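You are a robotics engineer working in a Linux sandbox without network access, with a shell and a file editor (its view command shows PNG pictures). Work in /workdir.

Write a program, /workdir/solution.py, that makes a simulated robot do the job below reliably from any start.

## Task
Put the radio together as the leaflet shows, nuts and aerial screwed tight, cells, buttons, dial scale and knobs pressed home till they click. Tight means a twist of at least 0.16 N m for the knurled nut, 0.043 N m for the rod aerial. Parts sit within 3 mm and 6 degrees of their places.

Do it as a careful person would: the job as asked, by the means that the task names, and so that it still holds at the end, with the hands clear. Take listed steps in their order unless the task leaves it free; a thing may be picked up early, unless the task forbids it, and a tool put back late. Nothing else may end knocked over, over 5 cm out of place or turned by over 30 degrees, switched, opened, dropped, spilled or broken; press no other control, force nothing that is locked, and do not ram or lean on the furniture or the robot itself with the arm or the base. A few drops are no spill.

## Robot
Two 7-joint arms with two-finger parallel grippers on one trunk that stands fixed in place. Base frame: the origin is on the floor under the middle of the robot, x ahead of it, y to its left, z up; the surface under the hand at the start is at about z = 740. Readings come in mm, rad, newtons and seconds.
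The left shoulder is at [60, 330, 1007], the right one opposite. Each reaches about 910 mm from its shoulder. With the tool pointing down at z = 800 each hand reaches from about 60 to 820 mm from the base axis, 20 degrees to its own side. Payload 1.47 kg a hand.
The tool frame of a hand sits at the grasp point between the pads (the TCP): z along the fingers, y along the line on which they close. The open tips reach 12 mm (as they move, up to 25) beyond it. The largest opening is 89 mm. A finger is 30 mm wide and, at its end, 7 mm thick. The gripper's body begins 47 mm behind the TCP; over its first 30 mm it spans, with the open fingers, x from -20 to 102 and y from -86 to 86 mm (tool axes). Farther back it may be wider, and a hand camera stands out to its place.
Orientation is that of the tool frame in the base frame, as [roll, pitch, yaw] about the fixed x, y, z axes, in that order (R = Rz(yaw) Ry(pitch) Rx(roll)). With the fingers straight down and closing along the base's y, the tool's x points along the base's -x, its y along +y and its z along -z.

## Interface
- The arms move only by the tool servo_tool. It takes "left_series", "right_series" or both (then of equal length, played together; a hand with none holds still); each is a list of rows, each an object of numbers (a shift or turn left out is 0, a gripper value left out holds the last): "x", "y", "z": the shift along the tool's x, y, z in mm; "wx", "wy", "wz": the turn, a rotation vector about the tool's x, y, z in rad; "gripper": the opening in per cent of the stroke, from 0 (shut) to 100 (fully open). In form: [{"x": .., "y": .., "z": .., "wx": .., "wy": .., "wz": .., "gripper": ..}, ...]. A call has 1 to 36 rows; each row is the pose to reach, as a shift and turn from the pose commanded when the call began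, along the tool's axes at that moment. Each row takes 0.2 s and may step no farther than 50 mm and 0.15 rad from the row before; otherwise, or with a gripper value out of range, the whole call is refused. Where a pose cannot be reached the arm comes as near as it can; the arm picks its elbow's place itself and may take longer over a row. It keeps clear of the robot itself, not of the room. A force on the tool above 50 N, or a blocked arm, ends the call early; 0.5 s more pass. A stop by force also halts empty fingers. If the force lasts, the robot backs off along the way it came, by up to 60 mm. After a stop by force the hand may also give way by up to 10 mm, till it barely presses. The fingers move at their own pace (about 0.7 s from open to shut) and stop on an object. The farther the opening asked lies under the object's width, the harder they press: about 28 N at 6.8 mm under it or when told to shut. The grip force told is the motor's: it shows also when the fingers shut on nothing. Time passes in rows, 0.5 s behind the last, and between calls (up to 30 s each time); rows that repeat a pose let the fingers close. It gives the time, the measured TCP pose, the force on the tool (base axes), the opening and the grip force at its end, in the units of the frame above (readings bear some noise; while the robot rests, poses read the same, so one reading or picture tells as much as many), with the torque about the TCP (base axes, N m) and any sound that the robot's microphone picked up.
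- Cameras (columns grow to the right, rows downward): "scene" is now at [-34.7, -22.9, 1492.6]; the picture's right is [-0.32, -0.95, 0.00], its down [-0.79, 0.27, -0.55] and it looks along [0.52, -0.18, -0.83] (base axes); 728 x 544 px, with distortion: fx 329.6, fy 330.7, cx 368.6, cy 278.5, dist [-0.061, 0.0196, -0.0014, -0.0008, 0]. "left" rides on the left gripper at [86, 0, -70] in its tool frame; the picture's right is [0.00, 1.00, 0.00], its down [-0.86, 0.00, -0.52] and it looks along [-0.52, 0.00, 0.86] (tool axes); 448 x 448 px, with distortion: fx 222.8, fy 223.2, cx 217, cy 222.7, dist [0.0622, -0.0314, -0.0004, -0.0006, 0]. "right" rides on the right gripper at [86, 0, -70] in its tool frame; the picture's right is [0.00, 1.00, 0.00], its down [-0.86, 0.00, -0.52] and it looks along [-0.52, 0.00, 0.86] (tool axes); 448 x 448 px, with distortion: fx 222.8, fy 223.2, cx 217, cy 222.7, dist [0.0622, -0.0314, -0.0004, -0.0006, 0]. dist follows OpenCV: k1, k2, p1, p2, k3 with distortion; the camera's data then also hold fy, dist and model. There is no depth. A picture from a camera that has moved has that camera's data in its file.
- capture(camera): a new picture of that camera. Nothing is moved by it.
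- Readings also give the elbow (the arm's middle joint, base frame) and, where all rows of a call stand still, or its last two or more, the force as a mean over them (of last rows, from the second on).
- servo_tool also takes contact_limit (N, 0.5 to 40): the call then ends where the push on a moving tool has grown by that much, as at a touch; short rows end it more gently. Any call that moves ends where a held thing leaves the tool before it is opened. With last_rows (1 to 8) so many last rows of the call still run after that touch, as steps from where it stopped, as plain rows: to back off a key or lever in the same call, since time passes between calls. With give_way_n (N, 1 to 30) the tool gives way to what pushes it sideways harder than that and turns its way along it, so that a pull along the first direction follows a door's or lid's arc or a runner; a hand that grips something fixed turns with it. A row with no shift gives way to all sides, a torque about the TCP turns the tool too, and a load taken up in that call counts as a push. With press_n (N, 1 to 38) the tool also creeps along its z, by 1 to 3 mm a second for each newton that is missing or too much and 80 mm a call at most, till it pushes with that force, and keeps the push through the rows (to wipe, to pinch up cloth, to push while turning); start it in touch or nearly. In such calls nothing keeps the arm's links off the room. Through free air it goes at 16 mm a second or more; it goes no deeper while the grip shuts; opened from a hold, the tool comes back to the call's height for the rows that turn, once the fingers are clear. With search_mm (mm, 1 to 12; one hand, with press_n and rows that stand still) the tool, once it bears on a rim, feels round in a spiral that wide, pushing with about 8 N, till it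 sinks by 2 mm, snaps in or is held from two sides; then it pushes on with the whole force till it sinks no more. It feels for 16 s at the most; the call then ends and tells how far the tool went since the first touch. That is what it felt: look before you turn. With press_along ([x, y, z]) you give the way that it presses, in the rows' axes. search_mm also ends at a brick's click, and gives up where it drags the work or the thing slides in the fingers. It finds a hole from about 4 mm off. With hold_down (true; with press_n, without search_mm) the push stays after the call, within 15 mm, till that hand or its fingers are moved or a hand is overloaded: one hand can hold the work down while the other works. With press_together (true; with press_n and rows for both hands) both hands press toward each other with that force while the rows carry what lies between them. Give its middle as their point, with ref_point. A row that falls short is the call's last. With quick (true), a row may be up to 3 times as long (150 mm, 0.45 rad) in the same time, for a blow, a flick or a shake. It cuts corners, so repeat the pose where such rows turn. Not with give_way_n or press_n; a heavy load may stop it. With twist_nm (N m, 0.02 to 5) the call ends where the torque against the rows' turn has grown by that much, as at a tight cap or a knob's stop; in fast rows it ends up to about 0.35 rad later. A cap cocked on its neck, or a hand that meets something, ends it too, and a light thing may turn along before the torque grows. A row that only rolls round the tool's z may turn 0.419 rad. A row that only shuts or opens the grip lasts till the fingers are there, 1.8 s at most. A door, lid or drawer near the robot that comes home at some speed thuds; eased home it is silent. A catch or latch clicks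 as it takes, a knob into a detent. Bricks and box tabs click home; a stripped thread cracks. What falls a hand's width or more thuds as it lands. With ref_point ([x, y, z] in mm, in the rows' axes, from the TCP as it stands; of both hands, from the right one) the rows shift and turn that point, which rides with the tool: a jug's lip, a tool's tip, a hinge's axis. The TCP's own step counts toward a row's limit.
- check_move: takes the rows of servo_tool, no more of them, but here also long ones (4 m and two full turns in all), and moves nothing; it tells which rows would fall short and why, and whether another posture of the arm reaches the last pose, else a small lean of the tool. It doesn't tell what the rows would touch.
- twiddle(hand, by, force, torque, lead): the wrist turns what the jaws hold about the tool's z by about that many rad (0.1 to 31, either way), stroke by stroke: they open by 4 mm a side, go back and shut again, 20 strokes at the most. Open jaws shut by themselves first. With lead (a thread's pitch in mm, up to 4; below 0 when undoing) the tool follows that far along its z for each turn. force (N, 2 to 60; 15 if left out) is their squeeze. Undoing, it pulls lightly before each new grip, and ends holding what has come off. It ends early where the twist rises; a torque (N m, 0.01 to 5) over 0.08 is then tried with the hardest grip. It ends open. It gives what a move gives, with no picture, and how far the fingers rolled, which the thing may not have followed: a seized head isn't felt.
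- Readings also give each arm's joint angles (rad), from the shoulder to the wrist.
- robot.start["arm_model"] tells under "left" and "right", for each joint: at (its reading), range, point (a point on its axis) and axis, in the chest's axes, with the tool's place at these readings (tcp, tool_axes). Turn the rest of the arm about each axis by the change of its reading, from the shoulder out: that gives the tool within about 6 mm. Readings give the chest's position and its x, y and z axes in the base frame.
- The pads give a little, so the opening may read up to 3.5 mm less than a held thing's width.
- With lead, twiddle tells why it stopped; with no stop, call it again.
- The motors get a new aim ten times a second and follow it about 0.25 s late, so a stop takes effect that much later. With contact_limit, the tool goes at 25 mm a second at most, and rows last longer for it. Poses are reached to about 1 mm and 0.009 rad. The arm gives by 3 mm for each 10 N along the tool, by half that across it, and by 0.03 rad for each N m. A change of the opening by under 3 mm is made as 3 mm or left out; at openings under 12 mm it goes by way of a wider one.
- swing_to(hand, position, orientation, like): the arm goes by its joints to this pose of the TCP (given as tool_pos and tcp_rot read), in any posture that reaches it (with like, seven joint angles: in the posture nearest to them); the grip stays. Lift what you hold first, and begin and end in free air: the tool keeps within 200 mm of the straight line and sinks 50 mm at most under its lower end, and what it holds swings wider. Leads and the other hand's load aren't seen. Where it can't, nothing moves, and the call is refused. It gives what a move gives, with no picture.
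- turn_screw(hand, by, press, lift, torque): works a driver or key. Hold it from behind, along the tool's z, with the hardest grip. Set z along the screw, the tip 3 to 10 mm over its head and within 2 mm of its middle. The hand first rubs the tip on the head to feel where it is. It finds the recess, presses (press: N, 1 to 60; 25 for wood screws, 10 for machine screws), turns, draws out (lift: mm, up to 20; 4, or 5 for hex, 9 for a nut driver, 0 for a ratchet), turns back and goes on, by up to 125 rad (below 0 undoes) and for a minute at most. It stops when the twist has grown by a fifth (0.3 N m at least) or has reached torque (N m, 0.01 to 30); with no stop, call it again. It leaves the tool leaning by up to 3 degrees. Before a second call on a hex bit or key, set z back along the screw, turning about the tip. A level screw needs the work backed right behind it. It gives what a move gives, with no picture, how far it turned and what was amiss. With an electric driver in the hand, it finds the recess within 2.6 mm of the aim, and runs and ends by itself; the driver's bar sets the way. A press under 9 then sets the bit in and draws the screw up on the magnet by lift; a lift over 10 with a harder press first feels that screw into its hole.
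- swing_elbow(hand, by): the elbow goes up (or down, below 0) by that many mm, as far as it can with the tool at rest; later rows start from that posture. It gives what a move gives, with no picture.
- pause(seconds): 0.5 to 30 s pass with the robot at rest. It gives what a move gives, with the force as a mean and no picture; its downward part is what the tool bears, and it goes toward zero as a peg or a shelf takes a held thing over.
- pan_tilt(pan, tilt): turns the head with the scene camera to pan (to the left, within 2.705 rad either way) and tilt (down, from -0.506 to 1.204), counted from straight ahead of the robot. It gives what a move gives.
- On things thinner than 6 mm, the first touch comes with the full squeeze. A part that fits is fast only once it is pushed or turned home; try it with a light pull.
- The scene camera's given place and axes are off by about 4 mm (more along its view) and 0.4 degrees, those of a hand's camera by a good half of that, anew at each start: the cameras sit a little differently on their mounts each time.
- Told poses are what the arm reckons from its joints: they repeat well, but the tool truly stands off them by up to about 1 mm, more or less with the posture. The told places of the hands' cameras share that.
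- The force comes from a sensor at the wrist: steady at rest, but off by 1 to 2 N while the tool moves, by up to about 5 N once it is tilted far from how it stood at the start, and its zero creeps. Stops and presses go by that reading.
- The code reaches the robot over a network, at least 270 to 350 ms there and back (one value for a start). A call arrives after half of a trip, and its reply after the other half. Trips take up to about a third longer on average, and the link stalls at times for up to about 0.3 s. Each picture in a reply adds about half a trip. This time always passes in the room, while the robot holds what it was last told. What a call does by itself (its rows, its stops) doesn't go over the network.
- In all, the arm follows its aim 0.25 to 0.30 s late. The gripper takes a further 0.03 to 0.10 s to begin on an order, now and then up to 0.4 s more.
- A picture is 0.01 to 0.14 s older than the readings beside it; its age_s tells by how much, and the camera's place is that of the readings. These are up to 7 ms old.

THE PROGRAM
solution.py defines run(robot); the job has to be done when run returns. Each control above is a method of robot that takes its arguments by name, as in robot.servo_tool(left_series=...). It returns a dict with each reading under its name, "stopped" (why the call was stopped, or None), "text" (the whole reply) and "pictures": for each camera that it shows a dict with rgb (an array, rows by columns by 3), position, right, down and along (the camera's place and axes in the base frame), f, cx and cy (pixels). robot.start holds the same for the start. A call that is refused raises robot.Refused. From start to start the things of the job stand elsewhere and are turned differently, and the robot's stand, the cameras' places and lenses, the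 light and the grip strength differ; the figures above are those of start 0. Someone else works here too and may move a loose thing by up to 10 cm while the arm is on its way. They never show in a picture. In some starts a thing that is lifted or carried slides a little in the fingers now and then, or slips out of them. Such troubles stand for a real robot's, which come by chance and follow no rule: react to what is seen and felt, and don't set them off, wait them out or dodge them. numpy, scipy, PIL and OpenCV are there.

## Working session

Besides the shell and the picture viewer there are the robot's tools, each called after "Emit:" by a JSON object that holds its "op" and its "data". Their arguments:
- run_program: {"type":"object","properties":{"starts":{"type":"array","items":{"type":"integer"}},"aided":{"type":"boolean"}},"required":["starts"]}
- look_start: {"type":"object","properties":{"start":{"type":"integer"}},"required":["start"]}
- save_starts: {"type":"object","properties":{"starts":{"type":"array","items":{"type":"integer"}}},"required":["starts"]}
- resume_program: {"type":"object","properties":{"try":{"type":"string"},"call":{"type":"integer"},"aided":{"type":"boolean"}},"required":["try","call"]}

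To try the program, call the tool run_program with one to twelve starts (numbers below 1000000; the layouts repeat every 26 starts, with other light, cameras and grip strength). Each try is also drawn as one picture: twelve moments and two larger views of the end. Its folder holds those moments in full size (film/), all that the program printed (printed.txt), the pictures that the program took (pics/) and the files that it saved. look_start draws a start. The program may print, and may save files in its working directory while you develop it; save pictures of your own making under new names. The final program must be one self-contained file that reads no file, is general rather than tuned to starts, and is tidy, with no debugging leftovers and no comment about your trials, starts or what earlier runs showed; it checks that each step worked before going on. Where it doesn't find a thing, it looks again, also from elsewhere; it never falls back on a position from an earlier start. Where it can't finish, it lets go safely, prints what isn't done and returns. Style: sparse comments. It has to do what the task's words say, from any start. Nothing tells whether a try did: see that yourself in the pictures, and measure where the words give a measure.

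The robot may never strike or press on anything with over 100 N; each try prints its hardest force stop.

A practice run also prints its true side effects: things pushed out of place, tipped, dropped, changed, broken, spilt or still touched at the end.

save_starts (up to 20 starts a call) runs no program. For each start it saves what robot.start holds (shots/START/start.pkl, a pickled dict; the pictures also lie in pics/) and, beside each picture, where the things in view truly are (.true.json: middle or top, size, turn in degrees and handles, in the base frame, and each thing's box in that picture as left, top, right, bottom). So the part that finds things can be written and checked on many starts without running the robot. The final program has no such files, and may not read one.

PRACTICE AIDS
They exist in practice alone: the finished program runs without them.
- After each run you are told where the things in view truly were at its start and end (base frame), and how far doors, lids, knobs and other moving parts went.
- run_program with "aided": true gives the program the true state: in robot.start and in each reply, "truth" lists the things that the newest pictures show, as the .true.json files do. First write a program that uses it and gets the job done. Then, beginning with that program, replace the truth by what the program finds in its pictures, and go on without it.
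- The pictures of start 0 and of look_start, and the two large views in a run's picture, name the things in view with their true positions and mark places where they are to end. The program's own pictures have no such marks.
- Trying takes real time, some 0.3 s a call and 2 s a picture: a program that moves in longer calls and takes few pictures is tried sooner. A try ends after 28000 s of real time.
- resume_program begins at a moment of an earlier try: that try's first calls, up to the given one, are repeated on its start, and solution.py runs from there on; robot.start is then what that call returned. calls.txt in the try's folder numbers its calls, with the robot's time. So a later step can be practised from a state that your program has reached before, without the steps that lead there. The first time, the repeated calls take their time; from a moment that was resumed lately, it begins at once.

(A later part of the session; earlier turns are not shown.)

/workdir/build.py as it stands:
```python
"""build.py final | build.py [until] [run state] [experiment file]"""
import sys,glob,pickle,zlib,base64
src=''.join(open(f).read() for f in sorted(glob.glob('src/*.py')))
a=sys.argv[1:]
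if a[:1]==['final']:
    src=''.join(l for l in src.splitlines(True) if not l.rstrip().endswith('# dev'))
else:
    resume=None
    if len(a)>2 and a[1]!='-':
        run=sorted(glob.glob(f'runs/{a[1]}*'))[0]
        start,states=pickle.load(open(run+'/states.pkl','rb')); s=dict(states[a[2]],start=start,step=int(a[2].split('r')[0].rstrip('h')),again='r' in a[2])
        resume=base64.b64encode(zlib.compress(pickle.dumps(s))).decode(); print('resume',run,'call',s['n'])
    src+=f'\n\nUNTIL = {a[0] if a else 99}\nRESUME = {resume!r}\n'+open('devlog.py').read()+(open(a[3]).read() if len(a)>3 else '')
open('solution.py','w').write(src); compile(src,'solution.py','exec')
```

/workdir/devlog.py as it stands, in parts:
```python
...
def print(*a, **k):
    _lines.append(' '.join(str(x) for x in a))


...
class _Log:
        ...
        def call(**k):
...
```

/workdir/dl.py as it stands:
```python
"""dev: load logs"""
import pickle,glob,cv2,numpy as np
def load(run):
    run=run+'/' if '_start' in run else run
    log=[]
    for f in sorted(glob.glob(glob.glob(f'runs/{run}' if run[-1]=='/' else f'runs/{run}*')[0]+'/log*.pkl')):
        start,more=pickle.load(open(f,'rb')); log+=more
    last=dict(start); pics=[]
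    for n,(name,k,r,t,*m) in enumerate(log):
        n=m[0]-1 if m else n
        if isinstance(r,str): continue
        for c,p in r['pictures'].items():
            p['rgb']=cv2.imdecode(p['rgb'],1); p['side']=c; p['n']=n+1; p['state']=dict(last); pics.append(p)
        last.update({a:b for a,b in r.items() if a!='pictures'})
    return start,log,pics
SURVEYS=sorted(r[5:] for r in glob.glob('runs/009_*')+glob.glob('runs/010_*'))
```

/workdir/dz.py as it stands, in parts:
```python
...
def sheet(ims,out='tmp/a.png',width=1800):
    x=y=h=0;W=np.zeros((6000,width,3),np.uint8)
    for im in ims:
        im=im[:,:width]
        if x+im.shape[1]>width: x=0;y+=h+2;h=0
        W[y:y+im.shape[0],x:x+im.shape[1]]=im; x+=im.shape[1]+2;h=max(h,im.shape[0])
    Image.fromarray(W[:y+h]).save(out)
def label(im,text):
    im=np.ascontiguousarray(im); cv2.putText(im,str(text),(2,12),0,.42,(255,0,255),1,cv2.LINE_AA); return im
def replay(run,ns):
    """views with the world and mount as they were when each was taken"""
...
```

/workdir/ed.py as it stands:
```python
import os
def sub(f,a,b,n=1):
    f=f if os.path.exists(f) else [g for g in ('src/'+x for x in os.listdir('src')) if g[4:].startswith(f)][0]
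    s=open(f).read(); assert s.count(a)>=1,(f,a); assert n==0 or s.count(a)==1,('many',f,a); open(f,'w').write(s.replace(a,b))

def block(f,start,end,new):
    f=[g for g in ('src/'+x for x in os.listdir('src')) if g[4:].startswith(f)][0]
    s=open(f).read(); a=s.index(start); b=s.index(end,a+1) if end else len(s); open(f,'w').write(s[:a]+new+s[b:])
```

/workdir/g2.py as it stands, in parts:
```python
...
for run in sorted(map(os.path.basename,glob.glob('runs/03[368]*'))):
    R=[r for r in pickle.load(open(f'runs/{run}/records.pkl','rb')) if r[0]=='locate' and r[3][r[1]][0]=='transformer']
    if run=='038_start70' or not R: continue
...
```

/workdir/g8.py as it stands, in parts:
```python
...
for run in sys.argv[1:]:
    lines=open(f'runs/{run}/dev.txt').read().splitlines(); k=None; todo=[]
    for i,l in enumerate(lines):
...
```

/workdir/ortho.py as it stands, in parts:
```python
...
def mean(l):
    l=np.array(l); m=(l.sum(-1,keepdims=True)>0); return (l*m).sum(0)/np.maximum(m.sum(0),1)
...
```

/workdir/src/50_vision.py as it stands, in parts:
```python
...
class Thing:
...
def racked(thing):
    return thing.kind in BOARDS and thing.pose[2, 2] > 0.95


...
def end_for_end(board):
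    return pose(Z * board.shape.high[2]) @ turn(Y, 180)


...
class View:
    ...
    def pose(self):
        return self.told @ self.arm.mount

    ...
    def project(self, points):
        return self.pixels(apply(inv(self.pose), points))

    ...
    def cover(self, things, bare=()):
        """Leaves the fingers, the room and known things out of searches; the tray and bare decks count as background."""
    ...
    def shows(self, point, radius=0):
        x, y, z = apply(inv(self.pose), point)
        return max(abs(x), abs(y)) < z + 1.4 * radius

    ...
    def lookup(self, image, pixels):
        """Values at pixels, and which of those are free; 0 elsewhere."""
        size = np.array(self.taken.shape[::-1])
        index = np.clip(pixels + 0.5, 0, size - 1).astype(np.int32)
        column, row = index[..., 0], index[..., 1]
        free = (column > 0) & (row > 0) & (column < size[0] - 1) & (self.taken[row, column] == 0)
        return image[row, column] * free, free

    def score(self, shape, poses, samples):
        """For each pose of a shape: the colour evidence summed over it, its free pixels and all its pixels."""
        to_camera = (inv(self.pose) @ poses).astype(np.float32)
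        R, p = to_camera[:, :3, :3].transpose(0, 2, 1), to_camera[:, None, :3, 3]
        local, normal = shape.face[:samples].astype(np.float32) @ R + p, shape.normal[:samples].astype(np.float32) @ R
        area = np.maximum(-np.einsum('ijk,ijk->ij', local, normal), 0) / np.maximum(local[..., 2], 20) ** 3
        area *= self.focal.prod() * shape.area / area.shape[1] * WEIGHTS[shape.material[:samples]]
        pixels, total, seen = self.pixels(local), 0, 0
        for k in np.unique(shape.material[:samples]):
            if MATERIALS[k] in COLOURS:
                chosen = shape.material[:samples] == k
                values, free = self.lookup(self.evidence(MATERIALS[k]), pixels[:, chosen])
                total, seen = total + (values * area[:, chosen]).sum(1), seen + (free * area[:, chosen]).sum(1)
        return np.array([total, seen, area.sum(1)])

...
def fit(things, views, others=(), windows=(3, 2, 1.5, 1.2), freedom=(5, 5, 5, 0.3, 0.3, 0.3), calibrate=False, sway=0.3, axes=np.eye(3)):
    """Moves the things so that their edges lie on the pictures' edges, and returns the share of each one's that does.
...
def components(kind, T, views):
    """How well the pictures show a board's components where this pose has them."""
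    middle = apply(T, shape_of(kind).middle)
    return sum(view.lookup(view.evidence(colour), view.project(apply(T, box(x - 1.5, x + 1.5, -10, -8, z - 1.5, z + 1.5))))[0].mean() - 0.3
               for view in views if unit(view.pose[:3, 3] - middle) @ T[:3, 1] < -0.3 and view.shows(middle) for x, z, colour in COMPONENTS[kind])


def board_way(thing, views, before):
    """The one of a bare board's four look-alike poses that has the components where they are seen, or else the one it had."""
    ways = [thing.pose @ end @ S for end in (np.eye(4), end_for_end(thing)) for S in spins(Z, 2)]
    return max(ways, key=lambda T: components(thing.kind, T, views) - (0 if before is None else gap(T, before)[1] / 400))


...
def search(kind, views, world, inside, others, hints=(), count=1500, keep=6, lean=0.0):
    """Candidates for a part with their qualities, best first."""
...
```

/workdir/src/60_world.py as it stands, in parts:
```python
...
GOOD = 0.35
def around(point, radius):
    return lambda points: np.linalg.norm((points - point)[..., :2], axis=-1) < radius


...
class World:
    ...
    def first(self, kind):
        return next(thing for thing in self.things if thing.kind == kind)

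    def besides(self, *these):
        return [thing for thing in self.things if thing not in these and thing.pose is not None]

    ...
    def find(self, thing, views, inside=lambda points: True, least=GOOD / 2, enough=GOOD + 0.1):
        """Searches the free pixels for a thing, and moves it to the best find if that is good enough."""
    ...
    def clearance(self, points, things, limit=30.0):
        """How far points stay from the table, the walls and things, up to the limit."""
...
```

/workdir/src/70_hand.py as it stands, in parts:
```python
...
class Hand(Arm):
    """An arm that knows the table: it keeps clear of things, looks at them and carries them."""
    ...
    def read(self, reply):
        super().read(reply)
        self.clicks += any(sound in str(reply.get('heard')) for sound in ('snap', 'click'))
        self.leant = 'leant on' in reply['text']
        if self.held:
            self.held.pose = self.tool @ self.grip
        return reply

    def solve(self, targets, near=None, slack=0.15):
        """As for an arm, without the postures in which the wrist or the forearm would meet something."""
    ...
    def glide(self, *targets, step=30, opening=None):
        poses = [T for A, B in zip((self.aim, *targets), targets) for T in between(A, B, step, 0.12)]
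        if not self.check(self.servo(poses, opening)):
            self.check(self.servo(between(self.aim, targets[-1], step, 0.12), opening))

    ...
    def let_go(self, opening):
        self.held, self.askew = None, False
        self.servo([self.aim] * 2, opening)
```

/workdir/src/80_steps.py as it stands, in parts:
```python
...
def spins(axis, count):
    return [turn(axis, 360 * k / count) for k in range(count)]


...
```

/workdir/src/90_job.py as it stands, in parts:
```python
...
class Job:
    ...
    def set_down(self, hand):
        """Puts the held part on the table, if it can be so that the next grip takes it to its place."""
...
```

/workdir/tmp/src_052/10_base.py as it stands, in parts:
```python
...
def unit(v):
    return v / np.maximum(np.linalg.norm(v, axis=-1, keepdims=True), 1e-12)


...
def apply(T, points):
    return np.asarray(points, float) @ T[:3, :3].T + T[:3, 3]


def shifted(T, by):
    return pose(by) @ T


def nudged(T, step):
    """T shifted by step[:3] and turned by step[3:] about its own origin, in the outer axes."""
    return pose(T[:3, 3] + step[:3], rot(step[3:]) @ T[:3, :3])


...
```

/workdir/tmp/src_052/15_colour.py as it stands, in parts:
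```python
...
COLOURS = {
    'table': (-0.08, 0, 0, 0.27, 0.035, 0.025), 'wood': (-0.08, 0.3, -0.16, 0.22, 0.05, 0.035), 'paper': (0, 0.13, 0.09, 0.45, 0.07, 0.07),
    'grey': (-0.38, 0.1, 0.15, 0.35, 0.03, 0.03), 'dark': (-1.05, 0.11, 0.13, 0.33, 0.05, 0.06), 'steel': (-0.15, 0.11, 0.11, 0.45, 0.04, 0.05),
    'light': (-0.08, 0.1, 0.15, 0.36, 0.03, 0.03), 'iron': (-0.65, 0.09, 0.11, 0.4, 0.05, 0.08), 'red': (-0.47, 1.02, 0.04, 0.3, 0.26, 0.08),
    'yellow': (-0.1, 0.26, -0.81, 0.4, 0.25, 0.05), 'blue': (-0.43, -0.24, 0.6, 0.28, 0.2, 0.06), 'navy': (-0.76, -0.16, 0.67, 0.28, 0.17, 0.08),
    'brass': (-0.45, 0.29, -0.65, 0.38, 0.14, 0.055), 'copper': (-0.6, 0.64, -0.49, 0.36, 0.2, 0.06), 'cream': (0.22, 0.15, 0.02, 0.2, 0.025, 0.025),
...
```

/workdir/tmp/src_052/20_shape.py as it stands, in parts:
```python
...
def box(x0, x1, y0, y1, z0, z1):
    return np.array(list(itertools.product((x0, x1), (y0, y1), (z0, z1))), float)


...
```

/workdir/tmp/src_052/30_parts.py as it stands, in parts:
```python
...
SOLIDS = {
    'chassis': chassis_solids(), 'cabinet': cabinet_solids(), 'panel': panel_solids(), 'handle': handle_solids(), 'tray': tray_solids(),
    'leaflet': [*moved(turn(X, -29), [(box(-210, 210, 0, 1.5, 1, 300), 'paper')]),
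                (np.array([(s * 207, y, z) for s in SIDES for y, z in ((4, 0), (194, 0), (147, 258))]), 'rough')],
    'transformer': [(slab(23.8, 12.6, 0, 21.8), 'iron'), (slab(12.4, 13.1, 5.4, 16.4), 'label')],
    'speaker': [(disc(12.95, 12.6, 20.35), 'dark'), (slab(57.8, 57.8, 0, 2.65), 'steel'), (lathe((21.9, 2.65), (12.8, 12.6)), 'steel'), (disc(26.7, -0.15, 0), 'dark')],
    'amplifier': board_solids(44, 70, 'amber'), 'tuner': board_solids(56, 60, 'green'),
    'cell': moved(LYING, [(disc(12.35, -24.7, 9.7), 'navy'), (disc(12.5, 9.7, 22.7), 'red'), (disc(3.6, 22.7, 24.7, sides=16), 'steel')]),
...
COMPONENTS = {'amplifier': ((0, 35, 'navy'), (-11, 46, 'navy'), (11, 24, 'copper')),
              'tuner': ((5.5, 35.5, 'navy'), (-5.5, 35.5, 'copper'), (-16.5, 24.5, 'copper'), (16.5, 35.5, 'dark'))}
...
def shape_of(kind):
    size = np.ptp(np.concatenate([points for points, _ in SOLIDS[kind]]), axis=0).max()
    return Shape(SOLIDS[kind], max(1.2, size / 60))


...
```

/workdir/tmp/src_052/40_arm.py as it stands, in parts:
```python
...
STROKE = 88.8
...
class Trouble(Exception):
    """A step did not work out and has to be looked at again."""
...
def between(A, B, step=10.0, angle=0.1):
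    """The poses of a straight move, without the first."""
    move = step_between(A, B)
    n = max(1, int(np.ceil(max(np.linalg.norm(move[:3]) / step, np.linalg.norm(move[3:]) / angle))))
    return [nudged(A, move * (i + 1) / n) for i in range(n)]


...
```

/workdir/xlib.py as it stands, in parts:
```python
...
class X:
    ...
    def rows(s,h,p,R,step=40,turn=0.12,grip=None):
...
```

View /workdir/tmp/a.png

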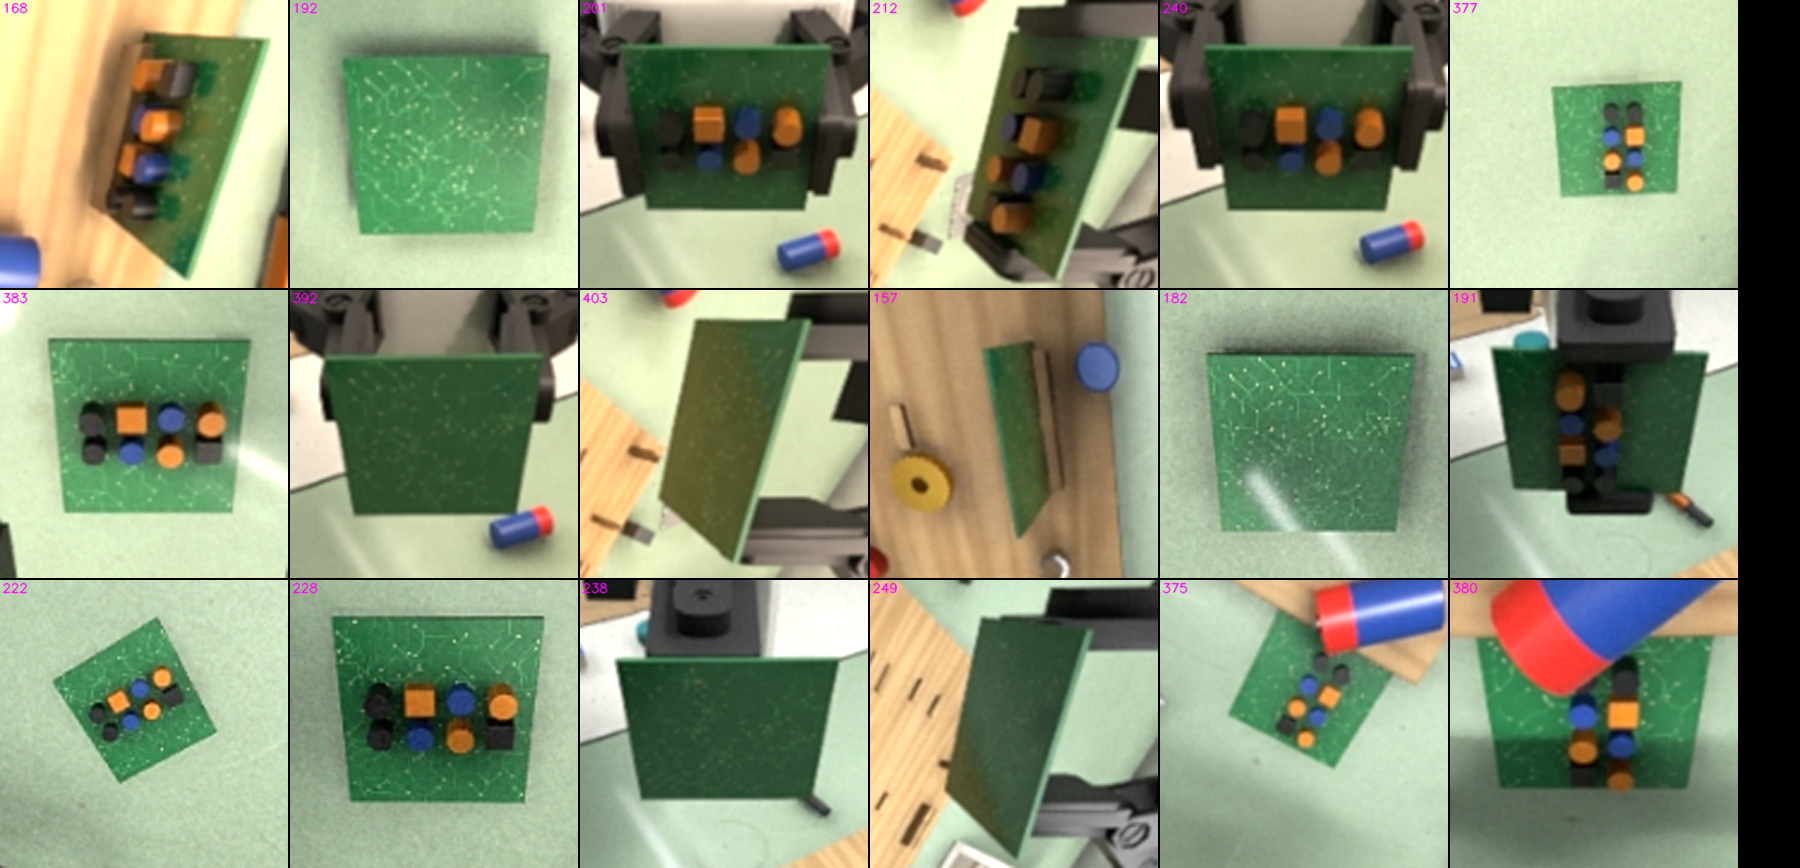

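```bash
cd /workdir && grep -n "^def board_solids" -A6 src/30_parts.py; cat > tmp/t2.py <<'E'
exec(open('dz.py').read())
import re
ims=[]
for s in (104,105,116,117,121,122):
    run=f'054_start{s}'; txt=open(f'runs/{run}/dev.txt').read().split('=== 3')[0]
    ns=[int(m) for m in re.findall(r'\[(\d+)\] capture \w+\n  (?:shown|locate amplifier True)',txt)]
    for n in ns[1:][-5:]:
        w,arms,vs=replay(run,(n,)); v=vs[0]; t=w.first('amplifier')
        if t.pose is None: continue
        c=np.clip(v.project(t.middle),60,388).astype(int)
        im=cv2.resize(v.rgb[c[1]-60:c[1]+60,c[0]-60:c[0]+60],None,fx=1.45,fy=1.45,interpolation=cv2.INTER_CUBIC)
        ims.append(label(np.clip(im*1.3,0,255).astype(np.uint8),f'{s} {n}'))
sheet(ims)
E
python3 tmp/t2.py
```

```text
60:def board_solids(width, height, colour):
61-    return [(slab(width, 1.6, 0, height), colour), (box(7 - width / 2, width / 2 - 7, -9.5, -0.8, 20, height - 20), 'rough')]
62-
63-
64-def tray_solids():
65-    rough = [slab(18, 4, 8, 13, (x, y)) for x in (-102, -19, 64) for y in (8, 35.5)] + [slab(22, 3, 8, 11, (-93, y)) for y in (-27, -47)]
66-    rough += [slab(8, 11, 8, 40, (x, 85)) for x in (-130, -72)] + [slab(48, 10, 8, 22, (-14, 87)), slab(60, 10, 8, 22, (62, 87))]
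```

View /workdir/tmp/a.png

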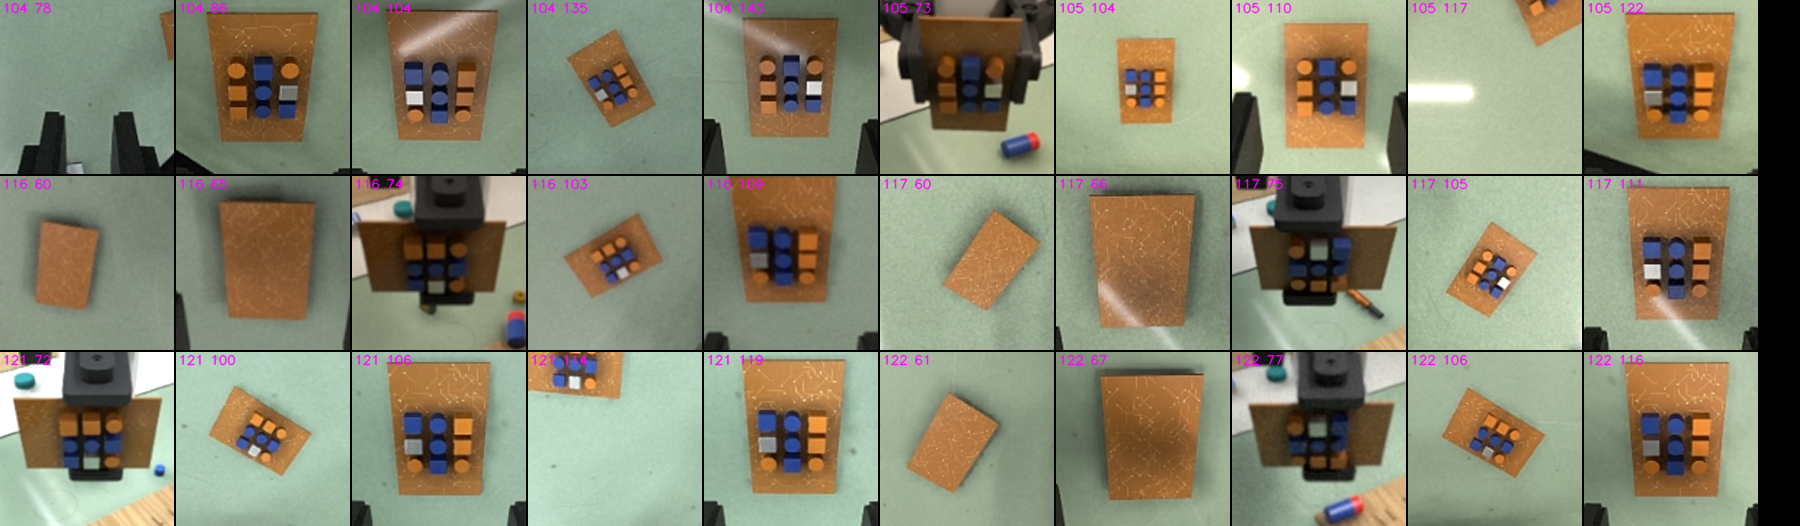

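```bash
cd /workdir && sed -n 106,112p src/80_steps.py; cat > tmp/t1.py <<'E'
import pickle,numpy as np,glob
for run,a,b,name_ in (('054_start105',110,116,'amplifier'),('054_start121',106,113,'amplifier'),('054_start117',365,372,'tuner'),('054_start104',66,76,'amplifier')):
  print(run)
  for f in sorted(glob.glob(f'runs/{run}/log*.pkl')):
    st,log=pickle.load(open(f,'rb'))
    for name,k,q,t,n in log:
        if isinstance(q,dict) and a<=n<=b:
            tr=[(t['centre'],t['yaw'],t['tilt']) for t in (q.get('truth') or []) if isinstance(t,dict) and name_ in t.get('name','')]
            print('  ',n,name[:5],q.get('left_tool_pos'),q.get('left_gripper_width'),q.get('left_force'),tr,q.get('heard'))
E
python3 tmp/t1.py; for s in 104 105 116 117 121 122; do grep -E "servo l 2  g0" runs/054_start$s/dev.txt | sed -E 's/.*, ([0-9.]+)\] F.* w /z\1 w/' | tr '\n' ';'; echo; done
```

```text
            R, pitch = np.c_[np.cross(y, down), y, down] @ rot(Y * degrees * DEG), abs(degrees) * DEG
            height = middle[2] - ground - (-1.3 if thin else 1.4) - abs(y[2]) * (width / 2 + 7)
            inside = min(reach, height / (np.cos(pitch) + np.sin(pitch)))
            aside = np.sign(degrees) * max(0, 15.2 - (height - inside * np.cos(pitch)) / np.sin(pitch)) if pitch else shift
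            tool = pose(middle, R) @ pose((aside, 0, inside - fingertip(width)))
            ways = ways_down(thing, inv(tool) @ part) if inside > 0.5 else []
            if ways:
054_start105
   110 captu None None None [([332.0, 121.0, 745.0], -60.0, 90)] None
   111 servo [329.1, 121.3, 797.7] 48.9 [1.4, -0.3, -0.2] [([324.0, 125.0, 745.0], -60.0, 90)] None
   112 servo [329.3, 120.8, 770.0] 48.9 [1.4, -0.2, -0.1] [([260.0, 155.0, 745.0], -62.0, 90)] None
   113 servo [329.4, 120.8, 770.2] 0.0 [1.5, -0.1, -0.4] [([260.0, 155.0, 745.0], -62.0, 90)] None
   114 servo [329.4, 120.8, 770.2] 49.1 [1.6, -0.2, -0.4] [([260.0, 155.0, 745.0], -62.0, 90)] None
   115 servo [328.7, 120.7, 797.9] 49.1 [1.6, 0.0, -0.5] [([260.0, 155.0, 745.0], -62.0, 90)] None
   116 servo [326.1, 122.2, 923.6] 49.1 [0.5, 0.6, -0.4] [([260.0, 155.0, 745.0], -62.0, 90)] None
054_start121
   106 captu None None None [([333.0, 64.0, 745.0], -31.0, 90)] None
   107 servo [329.3, 55.3, 794.7] 49.0 [-0.2, -0.1, 0.3] [([391.0, 63.0, 745.0], -34.0, 90)] None
   108 servo [329.1, 55.9, 766.0] 49.0 [-0.5, -0.2, 0.0] [([398.0, 63.0, 745.0], -34.0, 90)] None
   109 servo [329.4, 55.6, 766.3] 0.0 [-0.5, -0.1, 0.1] [([398.0, 63.0, 745.0], -34.0, 90)] None
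   110 servo [329.4, 55.6, 766.3] 49.3 [-0.5, -0.3, 0.1] [([398.0, 63.0, 745.0], -34.0, 90)] None
   111 servo [329.1, 56.0, 794.6] 49.3 [-0.6, -0.1, -0.2] [([398.0, 63.0, 745.0], -34.0, 90)] None
   112 servo [329.2, 55.8, 870.1] 49.3 [-0.3, 0.1, -0.3] [([398.0, 63.0, 745.0], -34.0, 90)] None
   113 swing [339.8, 60.1, 922.8] 49.3 [0.3, -0.1, -0.3] [([398.0, 63.0, 745.0], -34.0, 90)] None
054_start117
   365 captu None None None [([472.0, -192.0, 745.0], -1.0, 90)] None
   366 servo [473.0, -214.7, 797.5] 73.6 [0.0, 0.3, 0.2] [([472.0, -192.0, 745.0], -1.0, 90)] None
   367 servo [472.7, -215.0, 768.4] 73.6 [-0.2, 0.5, 0.2] [([472.0, -192.0, 745.0], -1.0, 90)] None
   368 servo [473.0, -215.0, 769.5] 0.0 [-0.4, 0.5, 0.1] [([487.0, -186.0, 745.0], 1.0, 90)] None
   369 servo [473.1, -215.1, 769.6] 74.1 [-0.3, 0.6, -0.1] [([487.0, -186.0, 745.0], 1.0, 90)] None
   370 servo [472.7, -215.9, 798.0] 74.1 [-0.3, 0.6, 0.8] [([487.0, -186.0, 745.0], 1.0, 90)] None
   371 servo [473.1, -216.0, 869.2] 74.1 [-0.4, 0.7, -0.2] [([487.0, -186.0, 745.0], 1.0, 90)] None
   372 swing [538.3, 200.5, 1054.8] 74.1 [-0.5, 0.5, 0.2] [([487.0, -186.0, 745.0], 1.0, 90)] None
054_start104
   66 servo [349.6, -241.8, 813.8] 62.1 [0.6, -0.3, -0.1] [([348.0, -243.0, 744.0], 108.0, 90)] None
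   67 captu None None None [([348.0, -243.0, 744.0], 108.0, 90)] None
   68 servo [345.2, -244.2, 794.3] 62.1 [0.4, -0.4, -0.1] [([348.0, -243.0, 744.0], 108.0, 90)] None
   69 servo [344.7, -243.8, 766.0] 62.1 [0.6, -0.6, 0.0] [([348.0, -243.0, 744.0], 108.0, 90)] None
   70 servo [344.7, -243.8, 766.3] 44.1 [0.6, -0.6, 0.1] [([348.0, -243.0, 744.0], 108.0, 90)] None
   71 servo [344.4, -244.5, 806.5] 44.1 [0.6, -0.2, -0.2] [([348.0, -243.0, 785.0], 108.0, 90)] None
   72 servo [345.1, -244.2, 870.8] 20.4 [0.6, -0.2, -0.1] [([261.0, -287.0, 746.0], 138.0, 89)] None
   73 pause [345.2, -244.3, 870.6] 0.0 [0.5, -0.2, -0.2] [([260.0, -286.0, 745.0], 138.0, 90)] None
   74 servo [345.2, -244.6, 930.1] 0.0 [0.3, -0.2, -0.5] [([260.0, -286.0, 745.0], 138.0, 90)] None
   75 swing [492.2, 167.4, 1063.7] 0.0 [0.4, -0.5, -0.2] [([260.0, -286.0, 745.0], 138.0, 90)] None
   76 swing [301.0, 429.2, 1059.6] 0.0 [0.4, -0.5, 0.0] [([260.0, -286.0, 745.0], 138.0, 90)] None
z766.3 w44.1 ;z769.3 w30.9 ;z768.7 w30.9 ;z766.6 w30.9 ;z764.0 w56.1 ;z764.1 w56.1 ;z766.0 w42.3 ;
z766.0 w43.9 ;z770.2 w0.0 ;z769.1 w30.7 ;z764.7 w55.9 ;z763.9 w55.9 ;z763.9 w55.9 ;z764.3 w55.9 ;z765.6 w42.4 ;z768.1 w42.4 ;z765.9 w42.1 ;z765.5 w42.1 ;
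z765.9 w44.1 ;z769.2 w30.8 ;z764.3 w56.2 ;z763.9 w56.2 ;z765.8 w42.5 ;
z765.8 w43.9 ;z767.1 w30.8 ;z764.3 w55.9 ;z765.5 w42.3 ;z765.6 w42.1 ;z773.9 w0.0 ;z769.5 w0.0 ;z765.6 w42.3 ;z765.5 w42.3 ;z765.6 w42.3 ;
z766.3 w43.9 ;z766.3 w0.0 ;z766.4 w30.9 ;z764.4 w56.1 ;z765.3 w42.5 ;
z765.9 w43.9 ;z766.3 w30.8 ;z764.3 w55.9 ;z765.6 w42.4 ;
```

```bash
cd /workdir && sed -n 108,112p src/30_parts.py | cut -c1-200; cat > tmp/e.py <<'E'
exec(open('ed.py').read())
block('30', "COMPONENTS = {", "# The ways in which a part can lie", '''COMPONENTS = {'amplifier': {46: ('navy', 'navy', 'copper'), 35: ('grey', 'navy', 'copper'), 24: ('copper', 'navy', 'copper')},
              'tuner': {35.5: ('dark', 'copper', 'navy', 'dark'), 24.5: ('copper', 'navy', 'copper', 'dark')}}
''')
block('50', "def components(", "def board_way(", '''def components(kind, T, views):
    """How much more the places of a board's components in this pose have their hues than that of the bare board."""
    middle, bare, votes = apply(T, shape_of(kind).middle), SOLIDS[kind][0][1], 0
    for view, (z, row) in itertools.product(views, COMPONENTS[kind].items()):
        squareness = unit(middle - view.pose[:3, 3]) @ T[:3, 1]
        for k, colour in enumerate(row if squareness > 0.3 and view.shows(middle) else ()):
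            x = 11 * k - 5.5 * (len(row) - 1)
            (red, free), (blue, _) = (view.lookup(view.colours[..., c], view.project(apply(T, box(x - 1.2, x + 1.2, -8, -6, z - 1.2, z + 1.2)))) for c in (1, 2))
            own, other = (np.hypot(red - COLOURS[material][1], blue - COLOURS[material][2]) for material in (colour, bare))
            votes += squareness * np.mean(free * (other - own))
    return votes


''')
E
python3 tmp/e.py; cat > tmp/t2.py <<'E'
exec(open('dz.py').read())
import re
for s in (104,105,116,117,121,122):
    run=f'054_start{s}'; txt=open(f'runs/{run}/dev.txt').read(); split=int(re.search(r'=== 3 tuner at call (\d+)',txt)[1])
    start,log,pics=dl.load(run); dl_load=dl.load; dl.load=lambda r:(start,log,pics)
    out=[]
    recs=[r for r in pickle.load(open(f'runs/{run}/records.pkl','rb')) if r[0]=='locate']
    for how,i,ns,things in recs:
        kind,T,_=things[i]; t=Thing(kind,T)
        w,arms,vs=replay(run,ns)
        sc=[components(kind,T@e@S,vs) for S in spins(Z,2) for e in (np.eye(4),end_for_end(t))]
        out.append(f"{kind[0]}{ns[-1]}{'R' if racked(t) else ''} "+' '.join(f'{x:.1f}' for x in sc if x))
    for n in [int(m) for m in re.findall(r'\[(\d+)\] capture \w+\n  shown',txt)]:
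        w,arms,vs=replay(run,(n,)); t=w.first('tuner' if n>split else 'amplifier')
        fit([t],vs,[],(10, 8, 6, 5, 4, 3, 2, 1.5, 1.2), (3, 3, 3, 0.03, 0.03, 0.03))
        out.append(f"SHOW {t.kind[0]}{n} "+' '.join(f'{components(t.kind,t.pose@e,vs):.1f}' for e in (np.eye(4),end_for_end(t))))
    print(s,' | '.join(out)); dl.load=dl_load
E
python3 tmp/t2.py
```

```text
TELLS = {'cabinet': (np.array([(x, 46, z) for x in range(-63, 64, 14) for z in range(20, 71, 10)]), Y, 0.26),
         'dial scale': (np.array([(7.25, y, 3.8) for y in np.linspace(-7, 7, 60)]), Z, 0.38)}
# Components on a board's front that tell which way round it is: x, z and colour.
COMPONENTS = {'amplifier': ((0, 35, 'navy'), (-11, 46, 'navy'), (11, 24, 'copper')),
              'tuner': ((5.5, 35.5, 'navy'), (-5.5, 35.5, 'copper'), (-16.5, 24.5, 'copper'), (16.5, 35.5, 'dark'))}
104 a46R 1.8 0.3 | a59 -5.0 -4.9 | a67 -9.7 -9.5 | a78 3.5 0.2 | a86 8.7 2.2 | a104 8.2 1.4 | a135 4.7 0.9 | a143 7.8 1.4 | t194R 1.3 0.8 -1.7 -1.7 | t208 -4.8 -4.8 | t216 -9.4 -9.4 | t228 -4.8 -4.8 | t230 -9.8 -9.7 | t238 -9.5 -9.4 | t277 2.4 1.4 | t287 6.9 4.6 | SHOW t247 0.4 1.4
105 a43R 1.3 -0.1 -2.4 -2.3 | a58 -5.6 -5.6 | a64 -10.8 -10.2 | a104 4.6 0.8 | a110 9.5 1.8 | a117 3.9 0.4 | a122 10.0 2.5 | t170R 1.3 0.9 -1.7 -1.7 | t186 -4.9 -4.9 | t192 -9.4 -9.4 | t226 -4.9 -4.9 | t231 -9.7 -9.6 | t266 -4.9 -4.9 | t271 -9.7 -9.6 | t336 -9.7 -9.6 | t377 1.7 0.9 | t383 -1.9 -0.7 | t418 -2.5 -3.0 | t424 -2.8 -3.4 | t452 -2.8 -2.2 | t457 -2.6 -1.7 | t520 -2.5 -3.3 | SHOW a73 2.7 0.3 | SHOW t201 0.2 1.0 | SHOW t240 1.2 0.3 | SHOW t280 1.4 0.5 | SHOW t345 1.0 0.1 | SHOW t392 -4.1 -4.1 | SHOW t466 -4.1 -4.1 | SHOW t529 -4.3 -4.3
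116 a45R 1.3 0.0 | a60 -5.3 -5.1 | a65 -10.4 -10.0 | a103 3.0 -0.2 | a109 10.6 2.8 | t153R 1.2 0.7 | t169 -4.8 -4.8 | t175 -9.6 -9.6 | t208 -4.7 -4.7 | t210 -9.4 -9.4 | t215 -9.6 -9.7 | t255 3.8 2.6 | t260 7.9 5.3 | SHOW a74 3.2 0.3 | SHOW t184 0.0 0.4 | SHOW t224 1.0 0.5
117 a45R 1.3 -0.2 | a60 -5.1 -4.9 | a66 -10.2 -10.1 | a105 3.5 0.2 | a111 8.3 1.1 | t160R 1.1 0.6 | t176 -4.9 -4.9 | t182 -8.4 -8.6 | t222 -3.3 -3.0 | t228 -1.0 0.1 | t265 -2.9 -2.2 | t270 -2.5 -1.5 | t348 -2.8 -2.2 | t358 2.2 3.4 | t365 3.4 5.1 | t375 1.7 2.9 | t380 -0.1 1.2 | t399 -1.2 0.1 | t440 -3.4 -3.1 | t445 -0.5 1.0 | t515 -1.4 -2.3 | SHOW a75 2.6 0.1 | SHOW t191 -0.7 -0.2 | SHOW t238 -3.9 -3.9 | SHOW t279 -3.9 -3.9 | SHOW t408 -3.9 -3.9 | SHOW t454 -3.9 -3.9 | SHOW t524 -3.9 -3.9
121 a42R 1.7 0.2 | a57 -5.8 -5.9 | a63 -10.1 -9.9 | a100 4.4 0.7 | a106 9.9 2.2 | a114 4.1 0.4 | a119 9.3 1.9 | t165R 1.5 1.0 | t181 -4.8 -4.8 | t187 -9.3 -9.3 | t227 2.5 1.5 | t233 5.9 3.7 | SHOW a72 3.2 0.3 | SHOW t197 -0.4 0.1
122 a46R 1.1 -0.2 | a61 -5.3 -5.5 | a67 -9.3 -9.8 | a106 4.7 0.9 | a112 3.6 0.6 | a116 8.6 1.7 | t164R 1.0 0.6 | t180 -4.8 -4.8 | t186 -9.2 -9.1 | t226 2.3 1.3 | t232 5.7 3.5 | SHOW a77 -0.2 2.0 | SHOW t195 0.1 0.7
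```

```bash
cd /workdir && cat > tmp/t2.py <<'E'
exec(open('dz.py').read())
for s,n in ((117,191),(116,184),(121,197),(104,247)):
    run=f'054_start{s}'
    w,arms,vs=replay(run,(n,)); t=w.first('tuner'); v=vs[0]
    print(fit([t],vs,[],(10, 8, 6, 5, 4, 3, 2, 1.5, 1.2), (3, 3, 3, 0.03, 0.03, 0.03)))
    T=t.pose@end_for_end(t)
    for z,row in [*COMPONENTS['tuner'].items(),(50,('green',)*2)]:
        print('  ',[(c[0],[round(float(v.lookup(v.colours[...,j],v.project(apply(T,box(x-1.2,x+1.2,-8,-6,z-1.2,z+1.2))))[0].mean()),2) for j in (0,1,2)]) for k,c in enumerate(row) for x in [11*k-5.5*(len(row)-1)]])
for s,nss in ((105,[(381,383),(418,),(422,424),(452,)]),(117,[(222,),(226,228),(265,),(378,380),(440,)])):
  for ns in nss:
    run=f'054_start{s}'
    w,arms,vs=replay(run,ns); t=w.first('tuner')
    for v in vs: v.cover(w.besides(t))
    w.find(t,vs,around(t.middle,100),GOOD,0.7)
    print(s,ns,round(t.quality,2),t.pose[2,1].round(2),[round(float(components('tuner',t.pose@e@S,vs)),1) for S in spins(Z,2) for e in (np.eye(4),end_for_end(t))])
E
python3 tmp/t2.py
```

```text
[0.53]
   [('d', [-1.52, -0.11, -0.11]), ('c', [-1.15, 0.21, -0.46]), ('n', [-1.36, -0.29, 0.24]), ('d', [-1.56, -0.22, -0.15])]
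   [('c', [-0.9, 0.09, -0.22]), ('n', [-1.75, -0.13, 0.18]), ('c', [-1.42, 0.32, -0.4]), ('d', [-2.14, -0.15, -0.15])]
   [('g', [-1.11, -0.35, -0.25]), ('g', [-1.12, -0.35, -0.24])]
[0.53]
   [('d', [-1.72, -0.02, -0.24]), ('c', [-1.4, 0.29, -0.65]), ('n', [-1.65, -0.34, 0.19]), ('d', [0.0, 0.0, 0.0])]
   [('c', [-1.73, 0.43, -0.66]), ('n', [-1.89, -0.11, 0.18]), ('c', [-1.18, 0.43, -0.48]), ('d', [-1.47, -0.11, -0.15])]
   [('g', [-1.22, -0.45, -0.31]), ('g', [-0.94, -0.34, -0.25])]
[0.54]
   [('d', [-1.21, -0.1, -0.08]), ('c', [-1.04, 0.26, -0.46]), ('n', [-1.36, -0.29, 0.2]), ('d', [-1.54, -0.2, -0.13])]
   [('c', [-0.31, 0.06, -0.11]), ('n', [-1.58, -0.14, 0.23]), ('c', [-1.09, 0.37, -0.41]), ('d', [-2.0, -0.13, -0.16])]
   [('g', [-1.03, -0.39, -0.25]), ('g', [-1.14, -0.45, -0.28])]
[0.67]
   [('d', [-1.48, -0.2, -0.13]), ('c', [-0.83, 0.4, -0.48]), ('n', [-1.24, -0.26, 0.38]), ('d', [-1.52, -0.14, -0.05])]
   [('c', [-0.95, 0.5, -0.54]), ('n', [-1.42, 0.19, 0.11]), ('c', [-1.2, 0.47, -0.27]), ('d', [-1.63, -0.01, 0.03])]
   [('g', [-1.12, -0.43, -0.25]), ('g', [-1.14, -0.43, -0.25])]
105 (381, 383) 0.88 -1.0 [5.7, 3.7, 0.0, 0.0]
105 (418,) 0.88 -1.0 [1.3, 0.4, 0.0, 0.0]
105 (422, 424) 0.82 -1.0 [5.8, 3.5, 0.0, 0.0]
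105 (452,) 0.88 -1.0 [2.1, 1.0, 0.0, 0.0]
117 (222,) 0.89 -1.0 [1.7, 0.8, 0.0, 0.0]
117 (226, 228) 0.89 -1.0 [5.3, 3.3, 0.0, 0.0]
117 (265,) 0.89 -1.0 [1.9, 0.9, 0.0, 0.0]
117 (378, 380) 0.92 -1.0 [5.2, 3.5, 0.0, 0.0]
117 (440,) 0.9 -1.0 [2.0, 1.0, 0.0, 0.0]
```

```bash
cd /workdir && cat > tmp/e.py <<'E'
exec(open('ed.py').read())
sub('30', "# Components on a board's front that tell which way round it is: x, z and colour.", "# The colours of the components on a board's front, by the heights of their rows.")
block('50', "def components(", "def board_way(", '''def components(kind, T, views):
    """How much more the places of a board's components in this pose have their hues than that of the bare board."""
    shape, votes = shape_of(kind), 0
    middle, margins = apply(T, shape.middle), [(x, 0, z) for x in range(-15, 16, 5) for z in (9, shape.high[2] - 9)]
    for view in views:
        squareness = unit(middle - view.pose[:3, 3]) @ T[:3, 1]
        if squareness > 0.3 and view.shows(middle):
            bare = view.hue(apply(T, margins))
            for z, row in COMPONENTS[kind].items():
                for x, colour in zip(11 * np.arange(len(row)) - 5.5 * (len(row) - 1), row):
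                    seen = view.hue(apply(T, box(x - 1.2, x + 1.2, -8, -6, z - 1.2, z + 1.2))) - bare
                    meant = 0.8 * np.subtract(COLOURS[colour][1:3], COLOURS[SOLIDS[kind][0][1]][1:3])
                    votes += squareness * np.nan_to_num(np.linalg.norm(seen) - np.linalg.norm(seen - meant))
    return votes


''')
sub('50', "    def score(self, shape", '''    def hue(self, points):
        """The middling red and blue at those of the points that are free."""
        (red, free), (blue, _) = (self.lookup(self.colours[..., k], self.project(points)) for k in (1, 2))
        return np.median([red[free], blue[free]], axis=1) if free.any() else np.full(2, np.nan)

    def score(self, shape''')
E
python3 tmp/e.py; cat > tmp/t2.py <<'E'
exec(open('dz.py').read())
import re
for s in (104,105,116,117,121,122):
    run=f'054_start{s}'; txt=open(f'runs/{run}/dev.txt').read(); split=int(re.search(r'=== 3 tuner at call (\d+)',txt)[1])
    start,log,pics=dl.load(run); dl_load=dl.load; dl.load=lambda r:(start,log,pics)
    out=[]
    recs=[r for r in pickle.load(open(f'runs/{run}/records.pkl','rb')) if r[0]=='locate']
    for how,i,ns,things in recs if s in (104,116,122) else ():
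        kind,T,_=things[i]; t=Thing(kind,T)
        w,arms,vs=replay(run,ns)
        sc=[components(kind,T@e@S,vs) for S in spins(Z,2) for e in (np.eye(4),end_for_end(t))]
        out.append(f"{kind[0]}{ns[-1]}{'R' if racked(t) else ''} "+' '.join(f'{x:.1f}' for x in sc if x))
    for n in [int(m) for m in re.findall(r'\[(\d+)\] capture \w+\n  shown',txt)]:
        w,arms,vs=replay(run,(n,)); t=w.first('tuner' if n>split else 'amplifier')
        fit([t],vs,[],(10, 8, 6, 5, 4, 3, 2, 1.5, 1.2), (3, 3, 3, 0.03, 0.03, 0.03))
        out.append(f"SHOW {t.kind[0]}{n} "+' '.join(f'{components(t.kind,t.pose@e,vs):.1f}' for e in (np.eye(4),end_for_end(t))))
    for part in txt.split('  meet')[1:]:
        ns=[int(m) for m in re.findall(r'\[(\d+)\] capture',part.split('  passed')[0])][:3]
        w,arms,vs=replay(run,ns); t=w.first('tuner' if ns[0]>split else 'amplifier')
        fit([t],vs,[],(10, 8, 6, 5, 4, 3, 2, 1.5, 1.2), (4, 4, 4, 0.05, 0.05, 0.05))
        out.append(f"MEET {t.kind[0]}{ns[0]} "+' '.join(f'{components(t.kind,t.pose@e@S,vs):.1f}' for S in spins(Z,2) for e in (np.eye(4),end_for_end(t))))
    print(s,' | '.join(out)); dl.load=dl_load
E
python3 tmp/t2.py
```

```text
104 a46R 1.8 0.4 | a59 -4.6 -4.5 | a67 -8.7 -8.5 | a78 4.0 1.0 | a86 8.0 2.2 | a104 7.8 1.8 | a135 4.5 1.2 | a143 8.5 2.4 | t194R 1.6 1.1 -1.3 -1.4 | t208 -4.2 -4.1 | t216 -7.9 -7.8 | t228 -4.3 -4.3 | t230 -8.7 -8.7 | t238 -8.4 -8.4 | t277 3.7 2.9 | t287 7.4 5.9 | SHOW t247 1.9 2.7 | MEET a115 1.8 0.5 -2.1 -1.9 | MEET a155 1.9 0.5 -2.1 -2.0 | MEET t254 -0.0 -0.2 -2.1 -2.1 | MEET t296 1.8 1.3 0.0 0.0
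105 SHOW a73 3.2 0.8 | SHOW t201 1.6 2.3 | SHOW t240 2.5 1.7 | SHOW t280 2.7 1.9 | SHOW t345 2.2 1.4 | SHOW t392 -3.5 -3.5 | SHOW t466 -3.5 -3.5 | SHOW t529 -3.9 -3.9 | MEET a82 1.5 0.2 -1.9 -1.9 | MEET a132 2.0 0.5 -1.6 -1.9 | MEET t209 0.1 0.4 -1.4 -1.5 | MEET t248 0.3 0.7 -1.6 -1.6 | MEET t288 -0.2 0.1 -1.4 -1.5 | MEET t354 0.5 0.2 -1.7 -1.7 | MEET t400 -2.2 -2.1 0.5 0.2 | MEET t435 -2.5 -2.6 0.3 0.1 | MEET t473 -2.0 -2.0 0.9 0.5 | MEET t536 -2.1 -2.1 0.8 0.4
116 a45R 1.5 0.3 | a60 -4.6 -4.4 | a65 -8.5 -8.2 | a103 3.5 0.5 | a109 8.9 2.5 | t153R 1.3 0.8 | t169 -4.3 -4.3 | t175 -8.2 -8.2 | t208 -4.3 -4.3 | t210 -8.5 -8.6 | t215 -8.3 -8.3 | t255 4.0 3.3 | t260 8.1 6.6 | SHOW a74 3.7 1.0 | SHOW t184 1.6 2.1 | SHOW t224 2.8 2.1 | MEET a82 0.0 0.0 -1.6 -1.6 | MEET a120 1.8 0.5 -2.1 -2.1 | MEET t191 0.1 0.5 -1.4 -1.3 | MEET t231 0.0 0.0 -1.6 -1.6 | MEET t269 1.6 1.2 0.0 0.0
117 SHOW a75 3.0 0.5 | SHOW t191 0.5 1.1 | SHOW t238 -3.2 -3.2 | SHOW t279 -3.3 -3.3 | SHOW t408 -3.3 -3.3 | SHOW t454 -3.3 -3.3 | SHOW t524 -3.3 -3.3 | MEET a83 0.4 -0.6 -1.8 -1.9 | MEET a121 2.0 0.5 -1.6 -1.9 | MEET t199 -0.5 -0.6 -1.5 -1.5 | MEET t246 -1.8 -1.8 -1.5 -1.6 | MEET t285 0.0 0.0 -1.9 -1.9 | MEET t416 -1.8 -1.8 -1.6 -1.8 | MEET t461 -1.9 -1.9 -1.6 -1.8 | MEET t531 -2.2 -2.1 -0.6 -0.8
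121 SHOW a72 3.8 1.1 | SHOW t197 1.1 1.9 | MEET a79 0.0 0.0 -1.6 -1.5 | MEET a132 1.6 0.4 -2.0 -2.0 | MEET t203 0.0 0.0 -2.2 -2.2 | MEET t244 1.6 1.2 -1.8 -1.8
122 a46R 1.5 0.2 | a61 -4.4 -4.6 | a67 -8.4 -8.9 | a106 4.5 1.3 | a112 3.8 1.1 | a116 8.4 2.1 | t164R 0.5 0.2 | t180 -4.2 -4.2 | t186 -8.1 -8.0 | t226 3.8 3.0 | t232 7.3 5.6 | SHOW a77 0.3 2.5 | SHOW t195 1.6 2.3 | MEET a83 0.0 0.0 -1.7 -1.8 | MEET a126 1.9 0.5 -1.7 -1.9 | MEET t203 0.0 -0.1 -1.7 -1.7 | MEET t243 1.4 1.0 -1.7 -1.6
```

```bash
cd /workdir; ls e*.py; cat e9.py | head -40
```

```text
e1.py
e10.py
e11.py
e2.py
e3.py
e4.py
e5.py
e6.py
e7.py
e8.py
e9.py
ed.py

def _do_x(self, step):
    if step.kind not in (*CAPS, 'nut', 'transformer'): return
    print('===', step.kind, LOG.n)
    self.persist(self.take, step)
    hand = self.right
    poses = [tool_pose(spot + Z * 30, az, 66) @ pose(-20 * Z) for _, spot in self.free_spots(step.thing, [hand])[:40] for az in range(0, 360, 30)]
    ok = np.isfinite(hand.solve(poses)[1])
    T = next(poses[k] for k in RANDOM.permutation(len(poses)) if ok[k] and hand.clearance([poses[k]]) > 4)
    hand.go(shifted(T, 30 * Z)); hand.touch(T, 4); hand.let_go(hand.width + 10); hand.glide(shifted(T, 50 * Z))
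    print('  DROP')
    self.hunt(step.thing)
    self.persist(self.take, step)
    print('  TAKEN', LOG.n)
    self.set_down(hand)
    step.done = True


Job.do = _do_x
```

```bash
cd /workdir && cat > e12.py <<'E'

_lift12, _screw12, _do12, DROPPED, ATTEMPTS = Hand.lift, Job.screw, Job.do, set(), 7


def _drop_lift(hand):
    _lift12(hand)
    thing = hand.held
    if thing.kind in DROPPED or thing.kind in ('blue button', 'yellow button'):
        return
    DROPPED.add(thing.kind)
    rng = np.random.default_rng(int(abs(sum(LOG.start['right_tool_pos'])) * 10) * 100 + hand.world.things.index(thing))
    for _ in range(30):
        A = shifted(hand.aim, Z * rng.uniform(10, 60))
        a = rng.uniform(0, 6.28)
        B = nudged(A, np.r_[np.array([np.cos(a), np.sin(a), 0]) * rng.uniform(20, 70), rng.uniform(-0.3, 0.3, 3) * (0.3 if thing.kind in ('cabinet', 'panel') else 1)])
        if np.isfinite(hand.solve([A, B], hand.joints)[1]).all() and hand.clearance([A, *between(A, B)]) > 4:
            hand.glide(A, B)
            print('  DROP', thing.kind, thing.middle)
            hand.let_go(min(hand.width + 25, STROKE)); hand.call('pause', seconds=1)
            hand.glide(shifted(hand.aim, 40 * Z))
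            raise Trouble('test drop')


def _do_on(self, step):
    try:
        _do12(self, step)
    except Trouble as e:
        if step.kind in ('cabinet', 'panel', 'handle'): raise
        print('Not fitted', step.kind); step.thing.mounted = False
        for hand in self.hands:
            if hand.held: self.set_down(hand)


Hand.lift, Job.screw, Job.do = _drop_lift, lambda self, step: step.kind == 'aerial' or _screw12(self, step), _do_on
E
python3 build.py 99 - - e12.py; cp -r src tmp/src_055
```

```text
(no output)
```

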